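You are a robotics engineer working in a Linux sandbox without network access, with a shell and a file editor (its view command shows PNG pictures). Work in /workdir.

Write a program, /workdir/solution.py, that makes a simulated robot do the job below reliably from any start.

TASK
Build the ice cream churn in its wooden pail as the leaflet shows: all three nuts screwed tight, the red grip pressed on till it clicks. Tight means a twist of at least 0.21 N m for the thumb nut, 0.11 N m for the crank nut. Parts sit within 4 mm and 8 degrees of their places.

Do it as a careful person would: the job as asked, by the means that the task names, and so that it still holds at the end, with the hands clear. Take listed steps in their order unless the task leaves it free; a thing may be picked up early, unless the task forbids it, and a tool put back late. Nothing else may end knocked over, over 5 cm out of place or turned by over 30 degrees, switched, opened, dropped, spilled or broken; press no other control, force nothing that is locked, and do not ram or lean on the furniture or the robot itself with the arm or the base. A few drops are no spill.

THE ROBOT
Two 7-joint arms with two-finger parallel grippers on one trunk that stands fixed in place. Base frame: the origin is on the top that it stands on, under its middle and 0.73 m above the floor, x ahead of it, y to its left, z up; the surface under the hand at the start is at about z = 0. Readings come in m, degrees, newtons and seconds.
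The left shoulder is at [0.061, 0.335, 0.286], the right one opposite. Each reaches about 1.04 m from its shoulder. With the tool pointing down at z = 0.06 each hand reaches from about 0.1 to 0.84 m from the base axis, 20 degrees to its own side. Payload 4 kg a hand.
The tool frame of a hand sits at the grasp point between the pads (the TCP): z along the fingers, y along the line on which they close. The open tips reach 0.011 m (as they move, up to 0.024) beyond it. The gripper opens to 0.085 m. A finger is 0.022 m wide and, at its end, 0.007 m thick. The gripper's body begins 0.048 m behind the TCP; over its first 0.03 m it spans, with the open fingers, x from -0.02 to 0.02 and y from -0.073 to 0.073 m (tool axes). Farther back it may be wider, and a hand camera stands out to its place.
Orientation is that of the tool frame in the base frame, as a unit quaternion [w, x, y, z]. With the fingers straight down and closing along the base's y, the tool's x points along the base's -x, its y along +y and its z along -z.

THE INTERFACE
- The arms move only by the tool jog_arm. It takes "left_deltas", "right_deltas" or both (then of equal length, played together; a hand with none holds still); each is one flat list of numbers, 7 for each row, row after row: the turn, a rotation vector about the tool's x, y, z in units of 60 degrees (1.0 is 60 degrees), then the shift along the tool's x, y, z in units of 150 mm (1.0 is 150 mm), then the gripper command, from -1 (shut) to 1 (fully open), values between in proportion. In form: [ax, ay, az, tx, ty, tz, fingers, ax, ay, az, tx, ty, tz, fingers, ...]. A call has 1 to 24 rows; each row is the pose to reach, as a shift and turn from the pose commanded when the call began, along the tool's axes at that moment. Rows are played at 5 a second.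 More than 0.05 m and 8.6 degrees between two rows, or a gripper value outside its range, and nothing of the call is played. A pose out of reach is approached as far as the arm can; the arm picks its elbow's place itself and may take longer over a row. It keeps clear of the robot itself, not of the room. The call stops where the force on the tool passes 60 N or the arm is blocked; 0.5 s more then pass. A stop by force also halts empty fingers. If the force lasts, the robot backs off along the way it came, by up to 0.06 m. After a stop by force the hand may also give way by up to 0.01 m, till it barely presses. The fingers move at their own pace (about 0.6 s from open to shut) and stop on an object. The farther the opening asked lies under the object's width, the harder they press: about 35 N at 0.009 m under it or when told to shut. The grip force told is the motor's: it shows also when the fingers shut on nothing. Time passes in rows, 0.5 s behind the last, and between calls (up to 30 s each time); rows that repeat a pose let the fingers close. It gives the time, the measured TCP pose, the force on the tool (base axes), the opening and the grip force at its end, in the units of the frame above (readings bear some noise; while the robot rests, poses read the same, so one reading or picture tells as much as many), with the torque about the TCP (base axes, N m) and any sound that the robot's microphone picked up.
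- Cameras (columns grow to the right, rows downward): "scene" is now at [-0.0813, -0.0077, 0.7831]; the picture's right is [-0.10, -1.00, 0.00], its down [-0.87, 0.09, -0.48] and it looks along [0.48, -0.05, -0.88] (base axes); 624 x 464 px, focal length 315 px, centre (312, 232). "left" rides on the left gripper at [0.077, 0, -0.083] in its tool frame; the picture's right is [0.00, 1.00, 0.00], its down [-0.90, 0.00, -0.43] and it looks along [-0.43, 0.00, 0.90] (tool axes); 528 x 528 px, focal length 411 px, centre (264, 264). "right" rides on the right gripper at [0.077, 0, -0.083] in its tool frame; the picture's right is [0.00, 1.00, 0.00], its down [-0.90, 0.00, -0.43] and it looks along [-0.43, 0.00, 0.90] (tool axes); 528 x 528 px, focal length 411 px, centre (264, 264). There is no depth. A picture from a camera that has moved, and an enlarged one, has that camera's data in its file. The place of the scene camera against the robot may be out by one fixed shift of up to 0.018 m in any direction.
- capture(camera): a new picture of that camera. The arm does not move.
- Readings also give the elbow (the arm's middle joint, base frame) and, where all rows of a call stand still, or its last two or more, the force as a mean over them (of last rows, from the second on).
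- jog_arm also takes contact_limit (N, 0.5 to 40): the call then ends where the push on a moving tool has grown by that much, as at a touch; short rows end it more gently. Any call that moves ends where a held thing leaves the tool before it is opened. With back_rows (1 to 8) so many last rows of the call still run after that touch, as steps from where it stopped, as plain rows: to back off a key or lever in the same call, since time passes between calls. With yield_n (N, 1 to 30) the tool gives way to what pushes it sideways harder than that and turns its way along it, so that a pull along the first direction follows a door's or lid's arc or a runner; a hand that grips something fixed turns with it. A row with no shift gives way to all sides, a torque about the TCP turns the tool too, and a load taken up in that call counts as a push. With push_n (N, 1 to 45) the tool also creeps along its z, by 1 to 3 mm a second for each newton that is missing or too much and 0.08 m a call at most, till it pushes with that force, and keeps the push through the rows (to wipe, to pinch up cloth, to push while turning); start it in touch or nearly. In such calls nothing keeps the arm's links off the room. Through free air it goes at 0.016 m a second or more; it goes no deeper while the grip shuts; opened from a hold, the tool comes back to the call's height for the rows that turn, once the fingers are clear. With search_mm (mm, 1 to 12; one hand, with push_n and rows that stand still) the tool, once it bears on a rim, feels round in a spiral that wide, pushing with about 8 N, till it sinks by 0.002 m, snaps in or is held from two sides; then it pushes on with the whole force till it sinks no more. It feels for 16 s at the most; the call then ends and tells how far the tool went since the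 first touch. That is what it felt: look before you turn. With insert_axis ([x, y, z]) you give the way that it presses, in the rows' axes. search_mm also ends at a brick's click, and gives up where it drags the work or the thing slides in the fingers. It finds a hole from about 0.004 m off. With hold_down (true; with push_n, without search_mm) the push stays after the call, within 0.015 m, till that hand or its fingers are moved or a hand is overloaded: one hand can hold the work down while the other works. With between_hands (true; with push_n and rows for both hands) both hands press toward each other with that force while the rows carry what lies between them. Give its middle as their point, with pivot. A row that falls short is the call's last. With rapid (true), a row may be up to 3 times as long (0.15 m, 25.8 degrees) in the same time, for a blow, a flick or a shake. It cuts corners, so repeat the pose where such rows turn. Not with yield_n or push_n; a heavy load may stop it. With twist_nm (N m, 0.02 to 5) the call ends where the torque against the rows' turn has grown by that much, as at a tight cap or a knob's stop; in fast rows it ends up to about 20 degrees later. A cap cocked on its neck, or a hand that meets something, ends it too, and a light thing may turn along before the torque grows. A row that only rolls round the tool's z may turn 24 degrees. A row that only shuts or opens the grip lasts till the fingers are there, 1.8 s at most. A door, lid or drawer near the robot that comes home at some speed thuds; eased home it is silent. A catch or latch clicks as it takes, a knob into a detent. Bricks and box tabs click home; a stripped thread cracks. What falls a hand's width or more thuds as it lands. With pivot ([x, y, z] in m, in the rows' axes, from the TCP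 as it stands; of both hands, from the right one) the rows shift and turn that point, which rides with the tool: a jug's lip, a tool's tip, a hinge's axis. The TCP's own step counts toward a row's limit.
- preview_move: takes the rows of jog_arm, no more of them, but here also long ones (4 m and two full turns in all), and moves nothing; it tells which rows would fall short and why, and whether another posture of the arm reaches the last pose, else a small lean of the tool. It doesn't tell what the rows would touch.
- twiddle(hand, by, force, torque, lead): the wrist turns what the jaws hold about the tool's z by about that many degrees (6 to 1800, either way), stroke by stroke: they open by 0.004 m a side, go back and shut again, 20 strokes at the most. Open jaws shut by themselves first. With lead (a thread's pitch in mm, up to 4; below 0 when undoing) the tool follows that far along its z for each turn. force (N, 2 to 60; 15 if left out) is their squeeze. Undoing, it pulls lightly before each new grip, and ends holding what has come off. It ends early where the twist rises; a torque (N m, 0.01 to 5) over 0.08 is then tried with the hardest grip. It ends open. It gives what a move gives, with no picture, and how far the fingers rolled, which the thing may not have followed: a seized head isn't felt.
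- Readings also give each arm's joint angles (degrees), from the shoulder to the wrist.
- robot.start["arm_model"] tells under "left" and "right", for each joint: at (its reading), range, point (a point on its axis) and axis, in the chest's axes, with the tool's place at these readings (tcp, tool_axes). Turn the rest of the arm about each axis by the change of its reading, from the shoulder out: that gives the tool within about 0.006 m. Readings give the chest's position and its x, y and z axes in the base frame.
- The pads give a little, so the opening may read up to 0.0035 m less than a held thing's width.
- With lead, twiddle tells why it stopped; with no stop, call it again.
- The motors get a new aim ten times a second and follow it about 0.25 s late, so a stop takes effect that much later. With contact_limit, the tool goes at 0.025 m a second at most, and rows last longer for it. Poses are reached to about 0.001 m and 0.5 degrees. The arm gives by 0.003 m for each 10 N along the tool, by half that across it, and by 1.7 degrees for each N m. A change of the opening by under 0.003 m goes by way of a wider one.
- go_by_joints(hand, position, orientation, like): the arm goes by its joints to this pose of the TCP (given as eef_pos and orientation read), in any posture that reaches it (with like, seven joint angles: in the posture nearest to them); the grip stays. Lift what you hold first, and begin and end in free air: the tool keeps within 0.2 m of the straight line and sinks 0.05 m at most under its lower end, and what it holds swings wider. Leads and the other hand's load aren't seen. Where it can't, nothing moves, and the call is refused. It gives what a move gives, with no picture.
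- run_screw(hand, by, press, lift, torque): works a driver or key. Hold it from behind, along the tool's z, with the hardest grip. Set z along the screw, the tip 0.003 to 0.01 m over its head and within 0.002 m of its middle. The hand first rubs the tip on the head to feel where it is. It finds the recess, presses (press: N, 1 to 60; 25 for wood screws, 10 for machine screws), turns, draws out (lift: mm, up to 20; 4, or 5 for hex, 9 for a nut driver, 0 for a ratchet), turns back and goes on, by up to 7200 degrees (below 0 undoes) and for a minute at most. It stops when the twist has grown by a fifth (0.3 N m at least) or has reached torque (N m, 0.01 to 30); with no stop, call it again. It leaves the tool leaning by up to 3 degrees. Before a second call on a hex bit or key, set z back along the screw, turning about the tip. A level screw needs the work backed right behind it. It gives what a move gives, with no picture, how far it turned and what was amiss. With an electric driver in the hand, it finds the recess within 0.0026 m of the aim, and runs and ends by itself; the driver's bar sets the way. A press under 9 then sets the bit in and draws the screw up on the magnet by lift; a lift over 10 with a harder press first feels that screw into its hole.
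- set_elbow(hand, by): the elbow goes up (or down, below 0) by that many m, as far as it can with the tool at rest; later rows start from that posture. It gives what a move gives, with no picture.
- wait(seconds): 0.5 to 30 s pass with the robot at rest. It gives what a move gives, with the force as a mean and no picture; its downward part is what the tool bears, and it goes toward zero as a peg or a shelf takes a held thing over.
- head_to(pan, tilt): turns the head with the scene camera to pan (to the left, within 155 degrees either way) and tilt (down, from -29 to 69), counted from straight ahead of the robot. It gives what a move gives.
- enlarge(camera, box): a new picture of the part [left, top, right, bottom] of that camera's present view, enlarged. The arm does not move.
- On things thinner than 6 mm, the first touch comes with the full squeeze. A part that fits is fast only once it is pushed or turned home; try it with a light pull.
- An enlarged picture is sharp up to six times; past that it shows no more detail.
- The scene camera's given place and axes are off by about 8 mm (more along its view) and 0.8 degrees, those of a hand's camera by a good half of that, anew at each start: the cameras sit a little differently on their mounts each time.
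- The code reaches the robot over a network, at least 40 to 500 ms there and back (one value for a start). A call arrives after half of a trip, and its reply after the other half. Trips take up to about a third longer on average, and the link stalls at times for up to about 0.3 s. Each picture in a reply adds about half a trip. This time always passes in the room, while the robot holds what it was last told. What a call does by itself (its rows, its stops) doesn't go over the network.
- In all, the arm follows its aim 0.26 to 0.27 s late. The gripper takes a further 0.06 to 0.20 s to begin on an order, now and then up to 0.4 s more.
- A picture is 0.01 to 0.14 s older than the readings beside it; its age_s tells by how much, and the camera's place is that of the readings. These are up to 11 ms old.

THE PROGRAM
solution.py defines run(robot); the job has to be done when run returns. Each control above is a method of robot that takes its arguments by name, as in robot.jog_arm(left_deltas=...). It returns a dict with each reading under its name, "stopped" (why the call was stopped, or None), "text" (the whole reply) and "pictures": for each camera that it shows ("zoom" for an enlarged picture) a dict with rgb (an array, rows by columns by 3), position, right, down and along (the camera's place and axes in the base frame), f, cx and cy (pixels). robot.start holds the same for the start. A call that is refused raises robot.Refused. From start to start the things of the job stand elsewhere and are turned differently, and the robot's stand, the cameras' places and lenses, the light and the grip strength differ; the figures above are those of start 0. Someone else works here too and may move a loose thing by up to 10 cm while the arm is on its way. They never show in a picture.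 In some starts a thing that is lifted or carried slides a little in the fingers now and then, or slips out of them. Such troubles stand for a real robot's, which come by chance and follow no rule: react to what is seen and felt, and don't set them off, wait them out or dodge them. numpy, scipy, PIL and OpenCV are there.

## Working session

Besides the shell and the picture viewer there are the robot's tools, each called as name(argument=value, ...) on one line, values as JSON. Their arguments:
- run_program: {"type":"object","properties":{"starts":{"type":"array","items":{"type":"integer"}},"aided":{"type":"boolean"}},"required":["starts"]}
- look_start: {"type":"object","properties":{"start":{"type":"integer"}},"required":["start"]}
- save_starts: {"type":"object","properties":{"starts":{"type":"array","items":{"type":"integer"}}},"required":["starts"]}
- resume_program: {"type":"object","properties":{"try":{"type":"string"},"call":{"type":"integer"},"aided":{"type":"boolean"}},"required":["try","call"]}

Start 0 reads:
time: 0.0
left_eef_pos: [0.449, 0.0991, 0.2851]
left_orientation: [0.0, 0.0, 1.0, 0.0]
left_wrist_force: [0.9, -0.6, -0.8]
left_moment: [-0.02, -0.02, -0.03]
left_finger_gap: 0.0854
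left_gripper_force: 0.1
left_joint angles: [10.9, 23.7, -29.4, 84.0, 11.8, 75.4, 138.8]
left_elbow: [0.2218, 0.3043, 0.675]
right_eef_pos: [0.3828, -0.2551, 0.3513]
right_orientation: [0.001, 0.0, 1.0, 0.0]
right_wrist_force: [-0.5, -0.5, 0.1]
right_moment: [0.01, -0.03, 0.0]
right_finger_gap: 0.0853
right_gripper_force: 0.0
right_joint angles: [122.7, -29.3, 76.3, 97.2, 28.4, 90.3, 131.9]
right_elbow: [0.1773, -0.494, 0.6575]
chest position: [-0.0, -0.0002, 0.2858]
chest axes: [[1.0, 0.0, 0.0], [0.0, 1.0, 0.0], [0.0, 0.0, 1.0]]
head pan, tilt: [-5.6, 61.2]
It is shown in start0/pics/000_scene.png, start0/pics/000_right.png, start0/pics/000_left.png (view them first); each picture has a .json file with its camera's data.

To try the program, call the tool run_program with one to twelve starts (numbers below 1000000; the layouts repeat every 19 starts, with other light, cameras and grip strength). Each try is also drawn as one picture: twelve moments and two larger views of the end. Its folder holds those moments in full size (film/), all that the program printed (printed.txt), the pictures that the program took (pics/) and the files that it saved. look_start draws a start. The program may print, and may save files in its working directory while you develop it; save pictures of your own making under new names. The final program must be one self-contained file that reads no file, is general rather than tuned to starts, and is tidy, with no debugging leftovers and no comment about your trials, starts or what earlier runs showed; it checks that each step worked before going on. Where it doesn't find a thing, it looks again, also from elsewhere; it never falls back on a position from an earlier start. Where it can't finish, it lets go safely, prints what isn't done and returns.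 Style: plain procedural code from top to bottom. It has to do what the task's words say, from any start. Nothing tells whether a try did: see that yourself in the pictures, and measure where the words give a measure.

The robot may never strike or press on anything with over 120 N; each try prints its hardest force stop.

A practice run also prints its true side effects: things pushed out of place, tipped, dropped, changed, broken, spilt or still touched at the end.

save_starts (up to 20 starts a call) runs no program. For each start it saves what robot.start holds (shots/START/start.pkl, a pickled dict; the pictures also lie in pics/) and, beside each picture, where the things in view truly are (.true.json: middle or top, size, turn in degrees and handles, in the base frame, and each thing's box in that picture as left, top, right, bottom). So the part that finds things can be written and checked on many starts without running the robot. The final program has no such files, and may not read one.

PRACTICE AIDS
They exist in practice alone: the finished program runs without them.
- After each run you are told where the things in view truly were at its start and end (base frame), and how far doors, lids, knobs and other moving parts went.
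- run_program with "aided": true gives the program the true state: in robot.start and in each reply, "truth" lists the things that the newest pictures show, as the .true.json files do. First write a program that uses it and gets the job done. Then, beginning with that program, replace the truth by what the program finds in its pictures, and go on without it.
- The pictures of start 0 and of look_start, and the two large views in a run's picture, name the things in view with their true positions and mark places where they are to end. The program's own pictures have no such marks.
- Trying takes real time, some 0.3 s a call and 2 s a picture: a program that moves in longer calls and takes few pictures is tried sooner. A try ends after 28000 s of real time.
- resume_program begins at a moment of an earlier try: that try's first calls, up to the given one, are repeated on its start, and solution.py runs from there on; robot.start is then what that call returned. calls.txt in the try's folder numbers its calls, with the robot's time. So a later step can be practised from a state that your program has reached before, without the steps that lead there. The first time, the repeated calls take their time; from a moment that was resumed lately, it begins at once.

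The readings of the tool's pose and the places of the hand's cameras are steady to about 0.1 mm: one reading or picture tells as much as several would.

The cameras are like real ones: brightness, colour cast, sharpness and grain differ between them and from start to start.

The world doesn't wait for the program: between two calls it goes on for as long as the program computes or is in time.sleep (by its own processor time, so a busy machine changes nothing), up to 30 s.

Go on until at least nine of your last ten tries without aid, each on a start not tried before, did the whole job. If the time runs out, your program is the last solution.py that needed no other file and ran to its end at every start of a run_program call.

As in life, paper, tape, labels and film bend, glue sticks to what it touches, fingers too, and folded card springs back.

```bash
cd /workdir; ls -laR . | head -50; for f in start0/pics/*.json; do echo $f; cat $f; echo; done; nproc; free -g; python3 -V
```

```text
.:
total 16
drwxr-xr-x  4 agent agent 4096 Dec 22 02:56 .
drwxr-xr-x 22 root  root  4096 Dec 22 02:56 ..
drwxr-xr-x  2 agent agent 4096 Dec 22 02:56 pics
drwxr-xr-x  3 agent agent 4096 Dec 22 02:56 start0

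./pics:
total 8
drwxr-xr-x 2 agent agent 4096 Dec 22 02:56 .
drwxr-xr-x 4 agent agent 4096 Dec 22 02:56 ..

./start0:
total 12
drwxr-xr-x 3 agent agent 4096 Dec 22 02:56 .
drwxr-xr-x 4 agent agent 4096 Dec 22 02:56 ..
drwxr-xr-x 2 agent agent 4096 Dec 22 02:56 pics

./start0/pics:
total 1132
drwxr-xr-x 2 agent agent   4096 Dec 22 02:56 .
drwxr-xr-x 3 agent agent   4096 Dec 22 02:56 ..
-rw-r--r-- 1 agent agent    194 Jan  1  1970 000_left.json
-rw-r--r-- 1 agent agent 334699 Jan  1  1970 000_left.png
-rw-r--r-- 1 agent agent    192 Jan  1  1970 000_right.json
-rw-r--r-- 1 agent agent 369444 Jan  1  1970 000_right.png
-rw-r--r-- 1 agent agent    199 Jan  1  1970 000_scene.json
-rw-r--r-- 1 agent agent 426145 Jan  1  1970 000_scene.png
start0/pics/000_left.json
{"position": [0.371, 0.0984, 0.3688], "right": [-0.0005, 1.0, 0.0003], "down": [0.9033, 0.0004, 0.4291], "along": [0.4291, 0.0005, -0.9033], "f": 410.9, "cx": 264.0, "cy": 264.0, "age_s": 0.016}
start0/pics/000_right.json
{"position": [0.3053, -0.2555, 0.4349], "right": [-0.0002, 1.0, 0.0005], "down": [0.903, -0.0, 0.4298], "along": [0.4298, 0.0006, -0.903], "f": 410.9, "cx": 264.0, "cy": 264.0, "age_s": 0.017}
start0/pics/000_scene.json
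{"position": [-0.0813, -0.0077, 0.7831], "right": [-0.0981, -0.9952, 0.0], "down": [-0.8718, 0.086, -0.4822], "along": [0.4799, -0.0473, -0.876], "f": 315.3, "cx": 312.0, "cy": 232.0, "age_s": 0.019}
2
               total        used        free      shared  buff/cache   available
Mem:               3           0           3           0           0           3
Swap:              0           0           0
Python 3.13.15
```

View /workdir/start0/pics/000_scene.png

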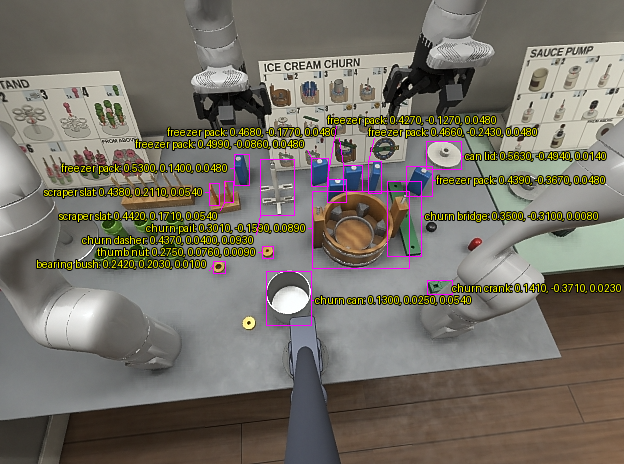

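View /workdir/start0/pics/000_left.png

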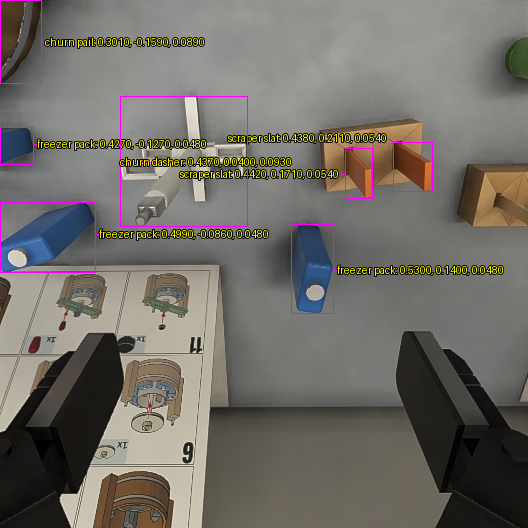

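View /workdir/start0/pics/000_right.png

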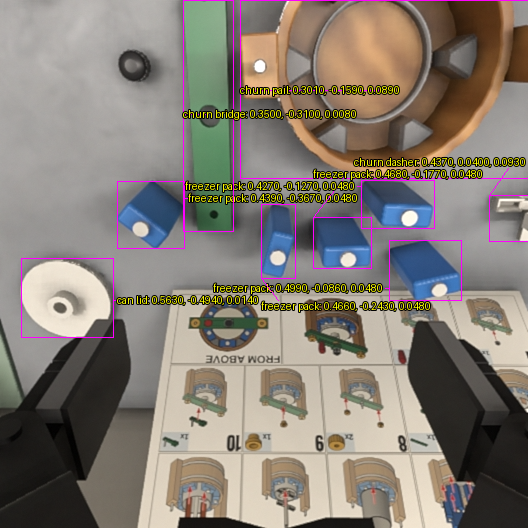

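```bash
cd /workdir; cat > solution.py <<'EOF'
def run(robot):
    s = robot.start
    print({k:(v if k!='pictures' else None) for k,v in s.items()})
    r = robot.enlarge(camera="scene", box=[250,45,420,175])
    print(r['text'])
    r = robot.enlarge(camera="scene", box=[255,55,340,120])
    r = robot.enlarge(camera="scene", box=[330,50,415,115])
    r = robot.enlarge(camera="scene", box=[255,105,340,170])
    r = robot.enlarge(camera="scene", box=[330,105,415,170])
    r = robot.enlarge(camera="scene", box=[190,130,350,250])
    r = robot.enlarge(camera="scene", box=[330,130,490,250])
    r = robot.enlarge(camera="scene", box=[190,230,350,350])
    r = robot.enlarge(camera="scene", box=[350,200,510,320])
EOF
```

```text
(no output)
```

run_program(starts=[0], aided=true)

```text
start 0: the program ran to its end; ended at 3 s after 9 calls; force stops 0; side effects: none; picture: runs/001_start0/film.png
truly, at the start (base frame, m): churn pail middle [0.301, -0.159, 0.089], turned -87.0 degrees; freezer pack middle [0.499, -0.086, 0.048], turned 105.0 degrees; freezer pack middle [0.466, -0.243, 0.048], turned 166.0 degrees; freezer pack middle [0.439, -0.367, 0.048], turned 48.0 degrees; freezer pack middle [0.53, 0.14, 0.048], turned -9.0 degrees; freezer pack middle [0.468, -0.177, 0.048], turned -88.0 degrees; freezer pack middle [0.427, -0.127, 0.048], turned -92.0 degrees; scraper slat middle [0.438, 0.211, 0.054], turned 7.0 degrees; scraper slat middle [0.442, 0.171, 0.054], turned 7.0 degrees; churn can middle [0.13, 0.025, 0.054], turned 176.0 degrees; churn dasher middle [0.437, 0.04, 0.093], turned -89.0 degrees; can lid middle [0.563, -0.494, 0.014], turned -139.0 degrees; churn bridge middle [0.35, -0.31, 0.008], turned 0.0 degrees; bearing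 bush middle [0.242, 0.203, 0.01], turned 159.0 degrees; churn crank middle [0.141, -0.371, 0.023], turned -84.0 degrees; thumb nut middle [0.275, 0.076, 0.009], turned 98.0 degrees
truly, at the end (base frame, m): churn pail middle [0.301, -0.159, 0.089], turned -87.0 degrees; freezer pack middle [0.499, -0.086, 0.048], turned 105.0 degrees; freezer pack middle [0.466, -0.243, 0.048], turned 166.0 degrees; freezer pack middle [0.439, -0.367, 0.048], turned 48.0 degrees; freezer pack middle [0.53, 0.14, 0.048], turned -9.0 degrees; freezer pack middle [0.468, -0.177, 0.048], turned -88.0 degrees; freezer pack middle [0.427, -0.127, 0.048], turned -92.0 degrees; scraper slat middle [0.438, 0.211, 0.054], turned 7.0 degrees; scraper slat middle [0.442, 0.171, 0.054], turned 7.0 degrees; churn can middle [0.13, 0.025, 0.054], turned 176.0 degrees; churn dasher middle [0.437, 0.04, 0.093], turned -89.0 degrees; can lid middle [0.563, -0.494, 0.014], turned -139.0 degrees; churn bridge middle [0.35, -0.31, 0.008], turned 0.0 degrees; bearing bush middle [0.242, 0.203, 0.01], turned 159.0 degrees; churn crank middle [0.141, -0.371, 0.023], turned -84.0 degrees; thumb nut middle [0.275, 0.076, 0.009], turned 98.0 degrees
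[0.13, 0.025, 0.054], 'size': [0.098, 0.098, 0.108], 'yaw': 176.0, 'tilt': 0, 'foot_top_z': [0.0, 0.108]}, {'name': 'churn dasher', 'centre': [0.437, 0.04, 0.093], 'size': [0.089, 0.09, 0.186], 'yaw': -89.0, 'tilt': 0, 'foot_top_z': [0.0, 0.186]}, {'name': 'can lid', 'centre': [0.563, -0.494, 0.014], 'size': [0.106, 0.106, 0.027], 'yaw': -139.0, 'tilt': 0, 'foot_top_z': [0.0, 0.027]}, {'name': 'churn bridge', 'centre': [0.35, -0.31, 0.008], 'size': [0.24, 0.038, 0.015], 'yaw': 0.0, 'tilt': 0, 'foot_top_z': [0.0, 0.015]}, {'name': 'bearing bush', 'centre': [0.242, 0.203, 0.01], 'size': [0.03, 0.03, 0.019], 'yaw': 159.0, 'tilt': 0, 'foot_top_z': [0.0, 0.019]}, {'name': 'churn crank', 'centre': [0.141, -0.371, 0.023], 'size': [0.088, 0.026, 0.046], 'yaw': -84.0, 'tilt': 0, 'foot_top_z': [0.0, 0.046]}, {'name': 'thumb nut', 'centre': [0.275, 0.076, 0.009], 'size': [0.03, 0.03, 0.018], 'yaw': 98.0, 'tilt': 0, 'foot_top_z': [0.0, 0.018]}], 'pictures': None, 'arm_model': {'left': {'at': [10.89, 23.67, -29.42, 83.99, 11.76, 75.42, 138.79], 'range': [[-175.0, 175.0], [-126.0, 126.0], [-175.0, 175.0], [2.0, 145.0], [-175.0, 175.0], [-117.0, 117.0], [-175.0, 175.0]], 'point': [[0.06, 0.33, -0.1283], [0.061, 0.3353, 0.0], [0.1452, 0.3256, 0.1927], [0.2242, 0.3047, 0.3867], [0.3721, 0.1669, 0.3354], [0.4491, 0.0992, 0.3088], [0.449, 0.0991, 0.1413]], 'axis': [[0.0, 0.0, -1.0], [0.189, 0.982, 0.0], [0.3942, -0.0759, 0.9159], [0.6064, 0.7703, -0.1972], [0.728, -0.6376, -0.2518], [0.6589, 0.7523, 0.0001], [0.0, 0.0001, -1.0]], 'slides': [False, False, False, False, False, False, False], 'tcp': [0.449, 0.0991, -0.0007], 'tool_axes': [[-1.0, 0.0, 0.0], [0.0, 1.0, 0.0001], [0.0, 0.0001, -1.0]]}, 'right': {'at': [122.71, -29.31, 76.3, 97.15, 28.42, 90.31, 131.87], 'range': [[-175.0, 175.0],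 [-126.0, 126.0], [-175.0, 175.0], [2.0, 145.0], [-175.0, 175.0], [-117.0, 117.0], [-175.0, 175.0]], 'point': [[0.06, -0.33, -0.1283], [0.0645, -0.3271, 0.0], [0.1255, -0.4103, 0.1835], [0.177, -0.4932, 0.37], [0.3119, -0.3343, 0.3743], [0.3825, -0.2553, 0.375], [0.3825, -0.2551, 0.2076]], 'axis': [[0.0, 0.0, 1.0], [-0.8414, -0.5404, 0.0], [-0.2645, 0.4119, -0.872], [-0.657, 0.5849, 0.4756], [-0.6675, -0.7446, -0.0064], [-0.7446, 0.6675, -0.0004], [-0.001, -0.0004, 1.0]], 'slides': [False, False, False, False, False, False, False], 'tcp': [0.3827, -0.2551, 0.0655], 'tool_axes': [[-1.0, 0.0, -0.001], [0.0, 1.0, 0.0004], [0.001, 0.0004, -1.0]]}}}
3.57 times; it has an f, cx and cy of its own
```

save_starts(starts=[0,1,2,3,4,5,6,7,8,9,10,11,12,13,14,15,16,17,18])

```text
shots/0: start.pkl, pics/000_scene.true.json, pics/000_right.true.json, pics/000_left.true.json
shots/1: start.pkl, pics/000_scene.true.json, pics/000_right.true.json, pics/000_left.true.json
shots/2: start.pkl, pics/000_scene.true.json, pics/000_right.true.json, pics/000_left.true.json
shots/3: start.pkl, pics/000_scene.true.json, pics/000_right.true.json, pics/000_left.true.json
shots/4: start.pkl, pics/000_scene.true.json, pics/000_right.true.json, pics/000_left.true.json
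shots/5: start.pkl, pics/000_scene.true.json, pics/000_right.true.json, pics/000_left.true.json
shots/6: start.pkl, pics/000_scene.true.json, pics/000_right.true.json, pics/000_left.true.json
shots/7: start.pkl, pics/000_scene.true.json, pics/000_right.true.json, pics/000_left.true.json
shots/8: start.pkl, pics/000_scene.true.json, pics/000_right.true.json, pics/000_left.true.json
shots/9: start.pkl, pics/000_scene.true.json, pics/000_right.true.json, pics/000_left.true.json
shots/10: start.pkl, pics/000_scene.true.json, pics/000_right.true.json, pics/000_left.true.json
shots/11: start.pkl, pics/000_scene.true.json, pics/000_right.true.json, pics/000_left.true.json
shots/12: start.pkl, pics/000_scene.true.json, pics/000_right.true.json, pics/000_left.true.json
shots/13: start.pkl, pics/000_scene.true.json, pics/000_right.true.json, pics/000_left.true.json
shots/14: start.pkl, pics/000_scene.true.json, pics/000_right.true.json, pics/000_left.true.json
shots/15: start.pkl, pics/000_scene.true.json, pics/000_right.true.json, pics/000_left.true.json
shots/16: start.pkl, pics/000_scene.true.json, pics/000_right.true.json, pics/000_left.true.json
shots/17: start.pkl, pics/000_scene.true.json, pics/000_right.true.json, pics/000_left.true.json
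shots/18: start.pkl, pics/000_scene.true.json, pics/000_right.true.json, pics/000_left.true.json
```

```bash
cd /workdir; ls -R runs | head -60; cat runs/001_start0/printed.txt | head -c 6000; echo; cat shots/0/pics/000_scene.true.json; ls shots/0/pics
```

```text
runs:
001_start0

runs/001_start0:
calls.txt
film
film.png
pics
printed.txt
solution.py

runs/001_start0/film:
00_0s.png
01_0s.png
02_0s.png
03_0s.png
04_0s.png
05_0s.png
06_3s.png
07_3s.png
08_3s.png
09_3s.png
10_3s.png
11_3s.png

runs/001_start0/pics:
000_left.json
000_left.png
000_right.json
000_right.png
000_scene.json
000_scene.png
001_zoom.json
001_zoom.png
002_zoom.json
002_zoom.png
003_zoom.json
003_zoom.png
004_zoom.json
004_zoom.png
005_zoom.json
005_zoom.png
006_zoom.json
006_zoom.png
007_zoom.json
007_zoom.png
008_zoom.json
008_zoom.png
009_zoom.json
009_zoom.png
{'stopped': None, 'text': 'time: 0.0\nleft_eef_pos: [0.449, 0.0991, 0.2851]\nleft_orientation: [0.0, 0.0, 1.0, 0.0]\nleft_wrist_force: [0.9, -0.6, -0.8]\nleft_moment: [-0.02, -0.02, -0.03]\nleft_finger_gap: 0.0854\nleft_gripper_force: 0.1\nleft_joint angles: [10.9, 23.7, -29.4, 84.0, 11.8, 75.4, 138.8]\nleft_elbow: [0.2218, 0.3043, 0.675]\nright_eef_pos: [0.3828, -0.2551, 0.3513]\nright_orientation: [0.001, 0.0, 1.0, 0.0]\nright_wrist_force: [-0.5, -0.5, 0.1]\nright_moment: [0.01, -0.03, 0.0]\nright_finger_gap: 0.0853\nright_gripper_force: 0.0\nright_joint angles: [122.7, -29.3, 76.3, 97.2, 28.4, 90.3, 131.9]\nright_elbow: [0.1773, -0.494, 0.6575]\nchest position: [-0.0, -0.0002, 0.2858]\nchest axes: [[1.0, 0.0, 0.0], [0.0, 1.0, 0.0], [0.0, 0.0, 1.0]]\nhead pan, tilt: [-5.6, 61.2]', 'time': 0.0, 'left_eef_pos': [0.449, 0.0991, 0.2851], 'left_orientation': [0.0, 0.0, 1.0, 0.0], 'left_wrist_force': [0.9, -0.6, -0.8], 'left_moment': [-0.02,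 -0.02, -0.03], 'left_finger_gap': 0.0854, 'left_gripper_force': 0.1, 'left_joint angles': [10.9, 23.7, -29.4, 84.0, 11.8, 75.4, 138.8], 'left_elbow': [0.2218, 0.3043, 0.675], 'right_eef_pos': [0.3828, -0.2551, 0.3513], 'right_orientation': [0.001, 0.0, 1.0, 0.0], 'right_wrist_force': [-0.5, -0.5, 0.1], 'right_moment': [0.01, -0.03, 0.0], 'right_finger_gap': 0.0853, 'right_gripper_force': 0.0, 'right_joint angles': [122.7, -29.3, 76.3, 97.2, 28.4, 90.3, 131.9], 'right_elbow': [0.1773, -0.494, 0.6575], 'chest position': [-0.0, -0.0002, 0.2858], 'chest axes': [[1.0, 0.0, 0.0], [0.0, 1.0, 0.0], [0.0, 0.0, 1.0]], 'head pan, tilt': [-5.6, 61.2], 'truth': [{'name': 'churn pail', 'centre': [0.301, -0.159, 0.089], 'size': [0.226, 0.18, 0.178], 'yaw': -87.0, 'tilt': 0, 'foot_top_z': [0.0, 0.178]}, {'name': 'freezer pack', 'centre': [0.499, -0.086, 0.048], 'size': [0.046, 0.022, 0.095], 'yaw': 105.0, 'tilt': 0, 'foot_top_z': [0.0, 0.095]}, {'name': 'freezer pack', 'centre': [0.466, -0.243, 0.048], 'size': [0.046, 0.022, 0.095], 'yaw': 166.0, 'tilt': 0, 'foot_top_z': [0.0, 0.095]}, {'name': 'freezer pack', 'centre': [0.439, -0.367, 0.048], 'size': [0.046, 0.022, 0.095], 'yaw': 48.0, 'tilt': 0, 'foot_top_z': [0.0, 0.095]}, {'name': 'freezer pack', 'centre': [0.53, 0.14, 0.048], 'size': [0.046, 0.022, 0.095], 'yaw': -9.0, 'tilt': 0, 'foot_top_z': [0.0, 0.095]}, {'name': 'freezer pack', 'centre': [0.468, -0.177, 0.048], 'size': [0.046, 0.022, 0.095], 'yaw': -88.0, 'tilt': 0, 'foot_top_z': [0.0, 0.095]}, {'name': 'freezer pack', 'centre': [0.427, -0.127, 0.048], 'size': [0.046, 0.022, 0.095], 'yaw': -92.0, 'tilt': 0, 'foot_top_z': [0.0, 0.095]}, {'name': 'scraper slat', 'centre': [0.438, 0.211, 0.054], 'size': [0.02, 0.005, 0.092], 'yaw': 7.0, 'tilt': 0, 'foot_top_z': [0.008, 0.1]}, {'name':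 'scraper slat', 'centre': [0.442, 0.171, 0.054], 'size': [0.02, 0.005, 0.092], 'yaw': 7.0, 'tilt': 0, 'foot_top_z': [0.008, 0.1]}, {'name': 'churn can', 'centre': [0.13, 0.025, 0.054], 'size': [0.098, 0.098, 0.108], 'yaw': 176.0, 'tilt': 0, 'foot_top_z': [0.0, 0.108]}, {'name': 'churn dasher', 'centre': [0.437, 0.04, 0.093], 'size': [0.089, 0.09, 0.186], 'yaw': -89.0, 'tilt': 0, 'foot_top_z': [0.0, 0.186]}, {'name': 'can lid', 'centre': [0.563, -0.494, 0.014], 'size': [0.106, 0.106, 0.027], 'yaw': -139.0, 'tilt': 0, 'foot_top_z': [0.0, 0.027]}, {'name': 'churn bridge', 'centre': [0.35, -0.31, 0.008], 'size': [0.24, 0.038, 0.015], 'yaw': 0.0, 'tilt': 0, 'foot_top_z': [0.0, 0.015]}, {'name': 'bearing bush', 'centre': [0.242, 0.203, 0.01], 'size': [0.03, 0.03, 0.019], 'yaw': 159.0, 'tilt': 0, 'foot_top_z': [0.0, 0.019]}, {'name': 'churn crank', 'centre': [0.141, -0.371, 0.023], 'size': [0.088, 0.026, 0.046], 'yaw': -84.0, 'tilt': 0, 'foot_top_z': [0.0, 0.046]}, {'name': 'thumb nut', 'centre': [0.275, 0.076, 0.009], 'size': [0.03, 0.03, 0.018], 'yaw': 98.0, 'tilt': 0, 'foot_top_z': [0.0, 0.018]}], 'pictures': None, 'arm_model': {'left': {'at': [10.89, 23.67, -29.42, 83.99, 11.76, 75.42, 138.79], 'range': [[-175.0, 175.0], [-126.0, 126.0], [-175.0, 175.0], [2.0, 145.0], [-175.0, 175.0], [-117.0, 117.0], [-175.0, 175.0]], 'point': [[0.06, 0.33, -0.1283], [0.061, 0.3353, 0.0], [0.1452, 0.3256, 0.1927], [0.2242, 0.3047, 0.3867], [0.3721, 0.1669, 0.3354], [0.4491, 0.0992, 0.3088], [0.449, 0.0991, 0.1413]], 'axis': [[0.0, 0.0, -1.0], [0.189, 0.982, 0.0], [0.3942, -0.0759, 0.9159], [0.6064, 0.7703, -0.1972], [0.728, -0.6376, -0.2518], [0.6589, 0.7523, 0.0001], [0.0, 0.0001, -1.0]], 'slides': [False, False, False, False, False, False, False], 'tcp': [0.449, 0.0991, -0.0007], 'tool_axes':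 [[-1.0, 0.0, 0.0], [0.0, 1.0, 0.0001], [0.0, 0.0001, -1.0]]}, 'right': {'at': [122.71, -29.31, 76.3, 97.15, 28.42, 90.31, 131.87], 'range': [[-175.0, 175.0], [-126.0, 126.0], [-175.0, 175.0], [2.0, 145.0], [-175.0, 175.0], [-117.0, 117.0], [-175.0, 175.0]], 'point': [[0.06, -0.33, -0.1283], [0.0645, -0.3271, 0.0], [0.1255, -0.4103, 0.1835], [0.177, -0.4932, 0.37], [0.3119, -0.3343, 0.3743], [0.3825, -0.2553, 0.375], [0.3825, -0.2551, 0.2076]], 'axis': [[0.0, 0.0, 1.0], [-0.8414, -0.5404, 0.0], [-0.2645, 0.4119, -0.872], [-0.657, 0.5849, 0.4756], [-0.6675, -0.7446, -0.0064], [-0.7446, 0.6675, -0.0004], [-0.001, -0.0004, 1.0]], 'slides': [False, False, False, False, False, False, False], 'tcp': [0.3827, -0.2551, 0.0655], 'tool_axes': [[-1.0, 0.0, -0.001], [0.0, 1.0, 0.0004], [0.001, 0.0004, -1.0]]}}}
3.57 times; it has an f, cx and cy of its own

{"time_s": 0.0, "things": [{"name": "churn pail", "centre": [0.301, -0.159, 0.089], "size": [0.226, 0.18, 0.178], "yaw": -87.0, "tilt": 0, "foot_top_z": [0.0, 0.178], "box": [312, 191, 409, 268]}, {"name": "freezer pack", "centre": [0.499, -0.086, 0.048], "size": [0.046, 0.022, 0.095], "yaw": 105.0, "tilt": 0, "foot_top_z": [0.0, 0.095], "box": [311, 158, 328, 186]}, {"name": "freezer pack", "centre": [0.466, -0.243, 0.048], "size": [0.046, 0.022, 0.095], "yaw": 166.0, "tilt": 0, "foot_top_z": [0.0, 0.095], "box": [368, 161, 381, 193]}, {"name": "freezer pack", "centre": [0.439, -0.367, 0.048], "size": [0.046, 0.022, 0.095], "yaw": 48.0, "tilt": 0, "foot_top_z": [0.0, 0.095], "box": [406, 166, 432, 196]}, {"name": "freezer pack", "centre": [0.53, 0.14, 0.048], "size": [0.046, 0.022, 0.095], "yaw": -9.0, "tilt": 0, "foot_top_z": [0.0, 0.095], "box": [234, 154, 249, 185]}, {"name": "freezer pack", "centre": [0.468, -0.177, 0.048],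 "size": [0.046, 0.022, 0.095], "yaw": -88.0, "tilt": 0, "foot_top_z": [0.0, 0.095], "box": [343, 165, 362, 191]}, {"name": "freezer pack", "centre": [0.427, -0.127, 0.048], "size": [0.046, 0.022, 0.095], "yaw": -92.0, "tilt": 0, "foot_top_z": [0.0, 0.095], "box": [327, 179, 346, 202]}, {"name": "scraper slat", "centre": [0.438, 0.211, 0.054], "size": [0.02, 0.005, 0.092], "yaw": 7.0, "tilt": 0, "foot_top_z": [0.008, 0.1], "box": [209, 183, 219, 205]}, {"name": "scraper slat", "centre": [0.442, 0.171, 0.054], "size": [0.02, 0.005, 0.092], "yaw": 7.0, "tilt": 0, "foot_top_z": [0.008, 0.1], "box": [224, 181, 233, 202]}, {"name": "churn can", "centre": [0.13, 0.025, 0.054], "size": [0.098, 0.098, 0.108], "yaw": 176.0, "tilt": 0, "foot_top_z": [0.0, 0.108], "box": [266, 271, 311, 325]}, {"name": "churn dasher", "centre": [0.437, 0.04, 0.093], "size": [0.089, 0.09, 0.186], "yaw": -89.0, "tilt": 0, "foot_top_z": [0.0, 0.186], "box": [260, 159, 294, 215]}, {"name": "can lid", "centre": [0.563, -0.494, 0.014], "size": [0.106, 0.106, 0.027], "yaw": -139.0, "tilt": 0, "foot_top_z": [0.0, 0.027], "box": [426, 141, 461, 169]}, {"name": "churn bridge", "centre": [0.35, -0.31, 0.008], "size": [0.24, 0.038, 0.015], "yaw": 0.0, "tilt": 0, "foot_top_z": [0.0, 0.015], "box": [387, 181, 421, 256]}, {"name": "bearing bush", "centre": [0.242, 0.203, 0.01], "size": [0.03, 0.03, 0.019], "yaw": 159.0, "tilt": 0, "foot_top_z": [0.0, 0.019], "box": [213, 261, 225, 273]}, {"name": "churn crank", "centre": [0.141, -0.371, 0.023], "size": [0.088, 0.026, 0.046], "yaw": -84.0, "tilt": 0, "foot_top_z": [0.0, 0.046], "box": [427, 280, 452, 294]}, {"name": "thumb nut", "centre": [0.275, 0.076, 0.009], "size": [0.03, 0.03, 0.018], "yaw": 98.0, "tilt": 0, "foot_top_z": [0.0, 0.018], "box": [262, 246, 273,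 258]}]}000_left.json
000_left.png
000_left.true.json
000_right.json
000_right.png
000_right.true.json
000_scene.json
000_scene.png
000_scene.true.json
```

View /workdir/runs/001_start0/film.png

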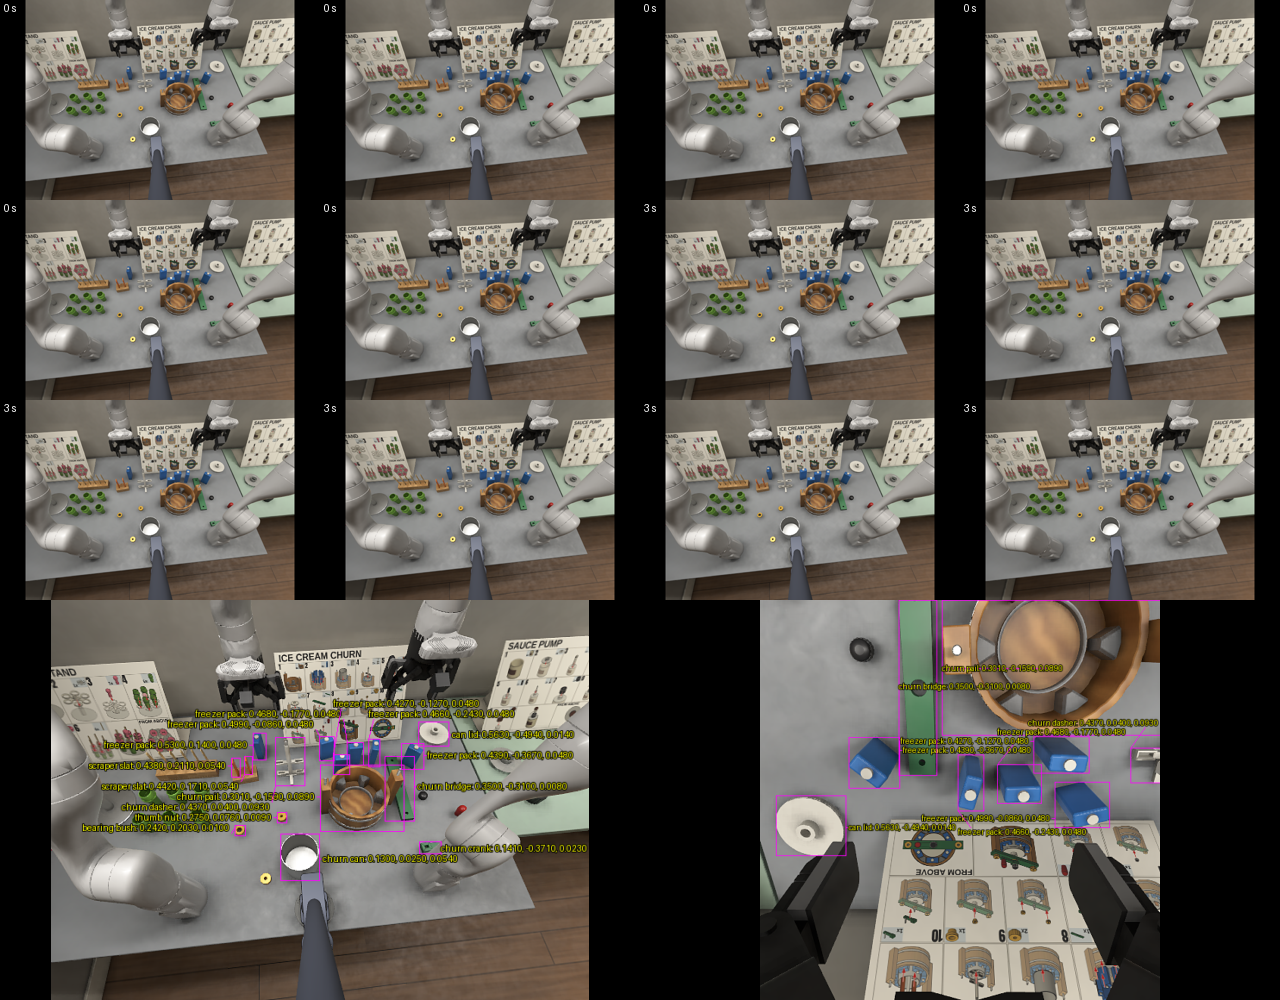

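View /workdir/runs/001_start0/pics/001_zoom.png

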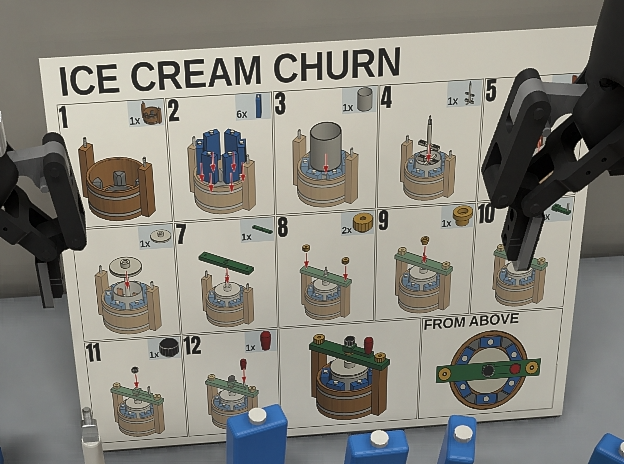

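View /workdir/runs/001_start0/pics/002_zoom.png

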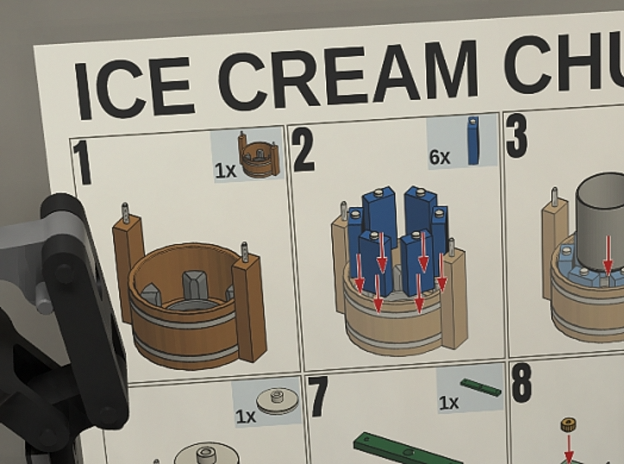

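View /workdir/runs/001_start0/pics/006_zoom.png

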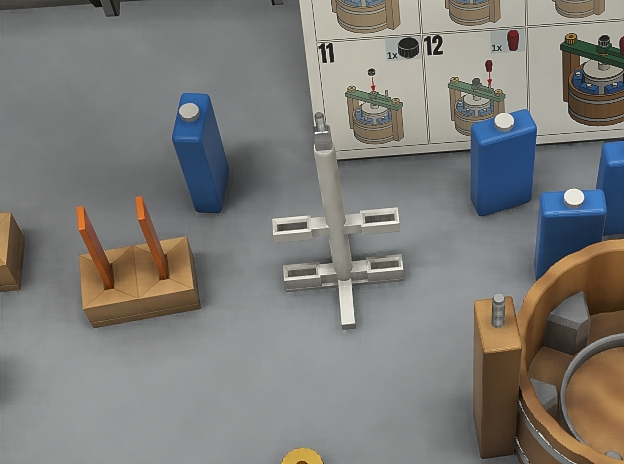

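View /workdir/runs/001_start0/pics/007_zoom.png

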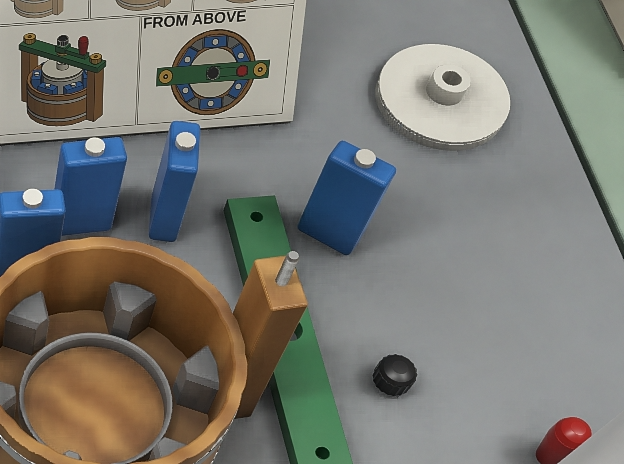

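```bash
cd /workdir; mkdir -p dev view; cat > dev/lay.py <<'EOF'
import pickle, json, numpy as np
from PIL import Image
ims=[]
for s in range(19):
    d=pickle.load(open(f'shots/{s}/start.pkl','rb'))
    t=json.load(open(f'shots/{s}/pics/000_scene.true.json'))['things']
    names={}
    for c in ['scene','left','right']:
        for th in json.load(open(f'shots/{s}/pics/000_{c}.true.json'))['things']:
            names[(th['name'],tuple(th['centre']))]=th
    print(s, d['left_eef_pos'], d['right_eef_pos'], d['head pan, tilt'], d['chest position'], np.round(d['pictures']['scene']['position'],3), d['pictures']['scene']['f'], d['pictures']['left']['f'],d['pictures']['right']['f'])
    print('   ', '; '.join(f"{k[0].split()[-1]} {k[1][0]:.2f},{k[1][1]:.2f},{k[1][2]:.3f} {v['yaw']:.0f}" for k,v in names.items()))
    ims.append(d['pictures']['scene']['rgb'])
for k in range(0,19,4):
    M=np.zeros((464*2,624*2,3),np.uint8)
    for i,im in enumerate(ims[k:k+4]):
        M[(i//2)*464:(i//2+1)*464,(i%2)*624:(i%2+1)*624]=im
    Image.fromarray(M).save(f'view/lay{k//4}.png')
EOF
python3 dev/lay.py
```

```text
0 [0.449, 0.0991, 0.2851] [0.3828, -0.2551, 0.3513] [-5.6, 61.2] [-0.0, -0.0002, 0.2858] [-0.081 -0.008  0.783] 315.3 410.9 410.9
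    pail 0.30,-0.16,0.089 -87; pack 0.50,-0.09,0.048 105; pack 0.47,-0.24,0.048 166; pack 0.44,-0.37,0.048 48; pack 0.53,0.14,0.048 -9; pack 0.47,-0.18,0.048 -88; pack 0.43,-0.13,0.048 -92; slat 0.44,0.21,0.054 7; slat 0.44,0.17,0.054 7; can 0.13,0.03,0.054 176; dasher 0.44,0.04,0.093 -89; lid 0.56,-0.49,0.014 -139; bridge 0.35,-0.31,0.008 0; bush 0.24,0.20,0.010 159; crank 0.14,-0.37,0.023 -84; nut 0.28,0.08,0.009 98
1 [0.4283, 0.1675, 0.3025] [0.4271, -0.1703, 0.2828] [-10.2, 59.7] [-0.0001, 0.0, 0.2857] [-0.08  -0.014  0.785] 301.9 410.9 410.9
    pail 0.34,-0.10,0.089 -90; pack 0.48,-0.03,0.048 -94; pack 0.47,-0.08,0.048 -173; pack 0.48,0.04,0.048 42; pack 0.49,-0.15,0.048 -140; pack 0.50,-0.43,0.048 136; pack 0.49,-0.23,0.048 -69; slat 0.37,0.28,0.054 -22; slat 0.35,0.25,0.054 -22; can 0.28,0.13,0.054 -160; dasher 0.52,0.20,0.093 -44; lid 0.31,-0.38,0.014 -96; bridge 0.34,-0.26,0.008 3; bush 0.41,0.09,0.010 124; crank 0.19,-0.35,0.023 -47; nut 0.17,0.02,0.009 -171
2 [0.458, -0.0403, 0.3728] [0.4477, -0.5275, 0.3199] [-34.8, 65.8] [0.0, -0.0, 0.2858] [-0.101 -0.041  0.777] 275.4 410.9 410.9
    pail 0.27,-0.30,0.089 -170; pack 0.37,0.10,0.048 -47; pack 0.47,-0.20,0.048 -11; pack 0.48,-0.31,0.048 25; pack 0.43,-0.44,0.048 -81; pack 0.50,-0.00,0.048 -101; pack 0.49,-0.47,0.048 -56; slat 0.41,0.03,0.054 -10; slat 0.40,-0.01,0.054 -10; can 0.29,-0.04,0.054 15; dasher 0.47,-0.12,0.093 -88; lid 0.33,-0.62,0.014 -58; bridge 0.33,-0.51,0.008 -1; bush 0.61,0.07,0.010 -123; nut 0.30,0.06,0.009 138; nut 0.17,0.10,0.009 62
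3 [0.4282, 0.1674, 0.3254] [0.4732, -0.2678, 0.342] [-11.2, 53.6] [0.0, -0.0, 0.2858] [-0.071 -0.018  0.794] 236.5 410.9 410.9
    pail 0.35,-0.11,0.089 -88; pack 0.38,0.11,0.048 -152; pack 0.47,-0.37,0.048 9; pack 0.15,-0.02,0.048 -102; pack 0.51,-0.02,0.048 -80; pack 0.50,-0.13,0.048 -70; pack 0.54,-0.37,0.048 0; slat 0.40,0.21,0.054 0; slat 0.40,0.17,0.054 0; can 0.24,0.12,0.054 -128; dasher 0.48,0.08,0.093 -78; lid 0.25,-0.42,0.014 91; bridge 0.40,-0.28,0.008 -3; bush 0.52,0.22,0.010 -64; nut 0.44,0.28,0.009 98; nut 0.11,0.14,0.009 98
4 [0.3631, 0.0991, 0.3495] [0.4201, -0.1872, 0.355] [-10.5, 68.8] [0.0, -0.0001, 0.2859] [-0.095 -0.012  0.773] 281.7 410.9 410.9
    pail 0.19,-0.06,0.089 8; pack 0.35,-0.04,0.048 108; pack 0.41,0.02,0.048 -122; pack 0.36,-0.13,0.048 5; pack 0.42,-0.14,0.048 122; pack 0.46,-0.03,0.048 -69; pack 0.56,0.24,0.048 20; slat 0.40,0.29,0.054 -22; slat 0.38,0.25,0.054 -22; can 0.22,0.14,0.054 91; dasher 0.41,0.14,0.093 -70; lid 0.34,-0.35,0.014 -73; bridge 0.28,-0.22,0.008 -1; bush 0.15,0.36,0.010 176; nut 0.31,0.15,0.009 179; nut 0.01,0.11,0.009 -6
5 [0.4581, -0.0407, 0.3815] [0.4624, -0.5255, 0.3644] [-30.8, 61.1] [0.0001, 0.0002, 0.2858] [-0.092 -0.041  0.783] 256.5 410.9 410.9
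    pail 0.28,-0.30,0.089 -90; pack 0.43,-0.30,0.048 159; pack 0.46,-0.40,0.048 179; pack 0.50,-0.58,0.048 -114; pack 0.36,-0.13,0.048 67; pack 0.43,-0.57,0.048 -168; pack 0.15,-0.32,0.048 -34; slat 0.35,0.06,0.054 5; slat 0.35,0.01,0.054 5; can 0.20,-0.07,0.054 -171; dasher 0.49,0.04,0.093 127; lid 0.31,-0.61,0.014 -9; bridge 0.36,-0.47,0.008 -7; bush 0.42,-0.11,0.010 158; nut 0.30,-0.10,0.009 -102; nut 0.18,0.02,0.009 106
6 [0.4599, -0.0007, 0.382] [0.455, -0.4906, 0.3118] [-29.1, 60.7] [-0.0001, 0.0001, 0.2858] [-0.09  -0.039  0.784] 319.3 410.9 410.9
    pail 0.33,-0.30,0.089 -90; pack 0.52,-0.13,0.048 93; pack 0.47,-0.40,0.048 -158; pack 0.29,-0.56,0.048 28; pack 0.49,-0.21,0.048 -87; pack 0.48,-0.28,0.048 -82; pack 0.45,-0.18,0.048 -79; slat 0.42,0.03,0.054 13; slat 0.43,-0.01,0.054 13; can 0.30,-0.08,0.054 151; dasher 0.57,0.00,0.093 -56; lid 0.48,-0.61,0.014 54; bridge 0.30,-0.46,0.008 -7; bush 0.13,-0.04,0.010 -112; crank 0.16,-0.33,0.023 -141; nut 0.41,-0.09,0.009 145
7 [0.4508, -0.0909, 0.3012] [0.3777, -0.5007, 0.3239] [-50.9, 63.7] [-0.0002, -0.0, 0.2857] [-0.113 -0.058  0.78 ] 287.8 410.9 410.9
    pail 0.23,-0.40,0.089 -90; pack 0.40,-0.41,0.048 -30; pack 0.06,-0.43,0.048 165; pack 0.26,-0.68,0.048 -53; pack 0.37,-0.35,0.048 -89; pack 0.27,-0.19,0.048 -101; pack 0.36,-0.49,0.048 -95; slat 0.26,-0.05,0.054 8; slat 0.27,-0.09,0.054 8; can 0.09,-0.19,0.054 169; dasher 0.37,-0.21,0.093 -95; lid 0.07,-0.61,0.014 59; bridge 0.31,-0.57,0.008 9; bush 0.37,-0.08,0.010 -108; nut -0.01,-0.19,0.009 106; nut 0.01,-0.10,0.009 168
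8 [0.4594, -0.0036, 0.3816] [0.4422, -0.5798, 0.2799] [-45.6, 53.7] [0.0001, 0.0001, 0.2858] [-0.097 -0.064  0.794] 237.9 410.9 410.9
    pail 0.34,-0.41,0.089 -91; pack 0.30,-0.03,0.048 108; pack 0.48,-0.46,0.048 -105; pack 0.22,-0.44,0.048 -92; pack 0.50,-0.06,0.048 -49; pack 0.48,-0.36,0.048 96; slat 0.39,-0.10,0.054 24; slat 0.41,-0.13,0.054 24; can 0.29,-0.18,0.054 170; dasher 0.44,-0.23,0.093 -92; lid 0.50,-0.74,0.014 49; bridge 0.18,-0.65,0.008 175; bush 0.14,-0.05,0.010 -168; crank 0.16,-0.74,0.023 -100; nut 0.13,-0.23,0.009 -133; nut 0.62,-0.11,0.009 69
9 [0.5417, 0.044, 0.3279] [0.5378, -0.4911, 0.2766] [-29.1, 57.9] [0.0001, 0.0, 0.2857] [-0.087 -0.041  0.788] 275.0 410.9 410.9
    pail 0.33,-0.21,0.089 -88; pack 0.49,-0.12,0.048 -124; pack 0.50,0.06,0.048 -136; pack 0.20,-0.27,0.048 49; pack 0.49,-0.20,0.048 -51; pack 0.63,-0.39,0.048 -152; pack 0.60,-0.48,0.048 -32; slat 0.43,0.15,0.054 -4; slat 0.43,0.11,0.054 -4; can 0.34,-0.00,0.054 -85; dasher 0.47,-0.03,0.093 -90; lid 0.44,-0.53,0.014 -176; bridge 0.29,-0.38,0.008 -2; bush 0.28,0.10,0.010 -101; crank 0.26,-0.54,0.023 -99; nut 0.18,0.06,0.009 -84
10 [0.3955, 0.2347, 0.304] [0.4372, -0.143, 0.3105] [1.1, 62.8] [0.0, 0.0002, 0.286] [-0.084  0.001  0.781] 261.7 410.9 410.9
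    pail 0.27,-0.06,0.089 -88; pack 0.46,0.23,0.048 -12; pack 0.42,0.03,0.048 -108; pack 0.39,-0.05,0.048 -87; pack 0.47,0.03,0.048 -90; pack 0.46,-0.24,0.048 -96; pack 0.40,-0.31,0.048 -8; slat 0.37,0.29,0.054 21; slat 0.38,0.25,0.054 21; can 0.21,0.16,0.054 -90; dasher 0.36,0.14,0.093 130; lid 0.29,-0.34,0.014 -77; bridge 0.29,-0.21,0.008 1; bush 0.12,-0.06,0.010 128; crank 0.17,-0.29,0.023 -33; nut 0.30,0.31,0.009 87
11 [0.5429, -0.0261, 0.3067] [0.4217, -0.5456, 0.3069] [-36.1, 46.4] [-0.0001, 0.0001, 0.2858] [-0.079 -0.059  0.806] 295.5 410.9 410.9
    pail 0.59,-0.40,0.089 -46; pack 0.66,-0.57,0.048 -103; pack 0.76,-0.35,0.048 -109; pack 0.45,-0.55,0.048 141; pack 0.51,-0.05,0.048 42; pack 0.72,-0.28,0.048 -55; pack 0.83,-0.42,0.048 84; slat 0.46,-0.09,0.054 47; slat 0.49,-0.12,0.054 47; can 0.47,-0.25,0.054 -145; dasher 0.56,-0.18,0.093 -43; lid 0.72,-0.65,0.014 -140; bridge 0.59,-0.74,0.008 105; bush 0.43,-0.46,0.010 -92; crank 0.85,-0.55,0.023 140; nut 0.40,-0.02,0.009 -20
12 [0.5433, 0.0112, 0.282] [0.3815, -0.2566, 0.3679] [-15.6, 58.3] [0.0001, 0.0, 0.2859] [-0.08  -0.022  0.787] 283.5 410.9 410.9
    pail 0.33,-0.20,0.089 -90; pack 0.36,0.10,0.048 156; pack 0.45,-0.14,0.048 -91; pack 0.20,-0.22,0.048 -143; pack 0.52,-0.19,0.048 -83; pack 0.46,-0.26,0.048 99; pack 0.52,-0.28,0.048 -90; slat 0.48,0.12,0.054 -15; slat 0.47,0.08,0.054 -15; can 0.33,0.01,0.054 94; dasher 0.46,-0.01,0.093 -92; lid 0.25,-0.52,0.014 -95; bridge 0.34,-0.35,0.008 0; bush 0.56,0.08,0.010 38; crank 0.37,-0.43,0.023 95; nut 0.24,0.03,0.009 97
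13 [0.4547, -0.0676, 0.3814] [0.4517, -0.4931, 0.3474] [-20.7, 51.2] [-0.0001, 0.0001, 0.2859] [-0.072 -0.033  0.798] 278.6 410.9 410.9
    pail 0.59,-0.40,0.089 -45; pack 0.47,-0.01,0.048 144; pack 0.43,-0.52,0.048 95; pack 0.74,-0.37,0.048 -1; pack 0.54,-0.07,0.048 -6; pack 0.91,-0.48,0.048 133; pack 0.77,-0.46,0.048 -168; slat 0.42,-0.09,0.054 52; slat 0.46,-0.12,0.054 52; can 0.43,-0.28,0.054 -15; dasher 0.55,-0.18,0.093 -44; lid 0.71,-0.67,0.014 -32; bridge 0.59,-0.76,0.008 154; bush 0.34,-0.16,0.010 -176; crank 0.47,-0.57,0.023 -149; nut 0.35,-0.41,0.009 -143
14 [0.4946, 0.4631, 0.3236] [0.3757, -0.0159, 0.2839] [-8.5, 63.6] [0.0001, 0.0, 0.2858] [-0.086 -0.011  0.78 ] 298.2 410.9 410.9
    pail 0.33,0.00,0.089 -90; pack 0.32,0.25,0.048 -52; pack 0.46,-0.01,0.048 -83; pack 0.51,-0.07,0.048 -108; pack 0.34,0.15,0.048 85; pack 0.17,0.09,0.048 133; pack 0.47,-0.16,0.048 99; slat 0.45,0.32,0.054 8; slat 0.46,0.28,0.054 8; can 0.20,0.23,0.054 -97; dasher 0.46,0.18,0.093 -98; lid 0.37,-0.30,0.014 -104; bridge 0.15,-0.14,0.008 -69; bush 0.34,0.39,0.010 21; crank 0.50,-0.36,0.023 91; nut 0.27,0.34,0.009 79
15 [0.3687, -0.0737, 0.336] [0.4319, -0.5352, 0.3602] [-32.8, 64.3] [0.0001, -0.0001, 0.2859] [-0.098 -0.04   0.779] 320.9 410.9 410.9
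    pail 0.27,-0.26,0.089 -91; pack 0.40,-0.24,0.048 116; pack 0.41,-0.47,0.048 27; pack 0.46,-0.39,0.048 157; pack 0.44,-0.19,0.048 -2; pack 0.45,-0.31,0.048 -48; pack 0.54,-0.53,0.048 -103; slat 0.25,0.11,0.054 14; slat 0.26,0.07,0.054 14; can 0.08,-0.12,0.054 -7; dasher 0.40,-0.08,0.093 -83; lid 0.31,-0.60,0.014 -88; bridge 0.30,-0.41,0.008 0; bush 0.40,0.02,0.010 18; nut 0.46,0.11,0.009 4; nut 0.11,0.10,0.009 -91
16 [0.3607, 0.1072, 0.3706] [0.4307, -0.1613, 0.3335] [-20.4, 61.4] [-0.0002, -0.0, 0.2858] [-0.086 -0.028  0.783] 237.0 410.9 410.9
    pail 0.34,-0.10,0.089 -91; pack 0.46,-0.14,0.048 -106; pack 0.18,-0.03,0.048 24; pack 0.33,0.15,0.048 -6; pack 0.48,-0.03,0.048 44; pack 0.51,-0.10,0.048 -93; pack 0.53,-0.37,0.048 176; slat 0.40,0.20,0.054 27; slat 0.42,0.17,0.054 27; can 0.21,0.10,0.054 -73; dasher 0.47,0.07,0.093 -90; lid 0.38,-0.38,0.014 -59; bridge 0.35,-0.26,0.008 0; bush 0.26,0.21,0.010 64; crank 0.19,-0.42,0.023 -113; nut 0.17,0.22,0.009 142
17 [0.447, 0.1072, 0.2726] [0.4754, -0.2632, 0.3102] [-7.5, 60.9] [0.0001, 0.0, 0.2856] [-0.081 -0.01   0.783] 308.9 410.9 410.9
    pail 0.23,-0.12,0.089 180; pack 0.16,0.04,0.048 -37; pack 0.38,0.03,0.048 17; pack 0.50,-0.25,0.048 84; pack 0.46,-0.10,0.048 -57; pack 0.51,-0.03,0.048 -105; pack 0.45,-0.18,0.048 -34; slat 0.53,0.22,0.054 -20; slat 0.52,0.18,0.054 -20; can 0.33,0.14,0.054 -88; dasher 0.47,0.07,0.093 3; lid 0.43,-0.40,0.014 -21; bridge 0.35,-0.26,0.008 0; bush 0.44,0.23,0.010 101; crank 0.28,-0.45,0.023 13; nut 0.10,0.25,0.009 -77
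18 [0.4581, -0.038, 0.3826] [0.4816, -0.5782, 0.2764] [-36.1, 59.3] [-0.0001, -0.0, 0.2858] [-0.094 -0.048  0.786] 274.3 410.9 410.9
    pail 0.22,-0.47,0.089 178; pack 0.32,-0.13,0.048 -137; pack 0.57,-0.81,0.048 68; pack 0.51,-0.69,0.048 78; pack 0.35,-0.25,0.048 155; pack 0.38,-0.43,0.048 -113; pack 0.48,-0.46,0.048 -117; slat 0.55,-0.20,0.054 -3; slat 0.54,-0.23,0.054 -3; can 0.19,-0.29,0.054 8; dasher 0.47,-0.33,0.093 -90; lid 0.30,-0.77,0.014 -68; bridge 0.46,-0.66,0.008 -89; bush 0.20,-0.14,0.010 -97; crank 0.10,-0.71,0.023 -81; nut 0.32,-0.33,0.009 161
```

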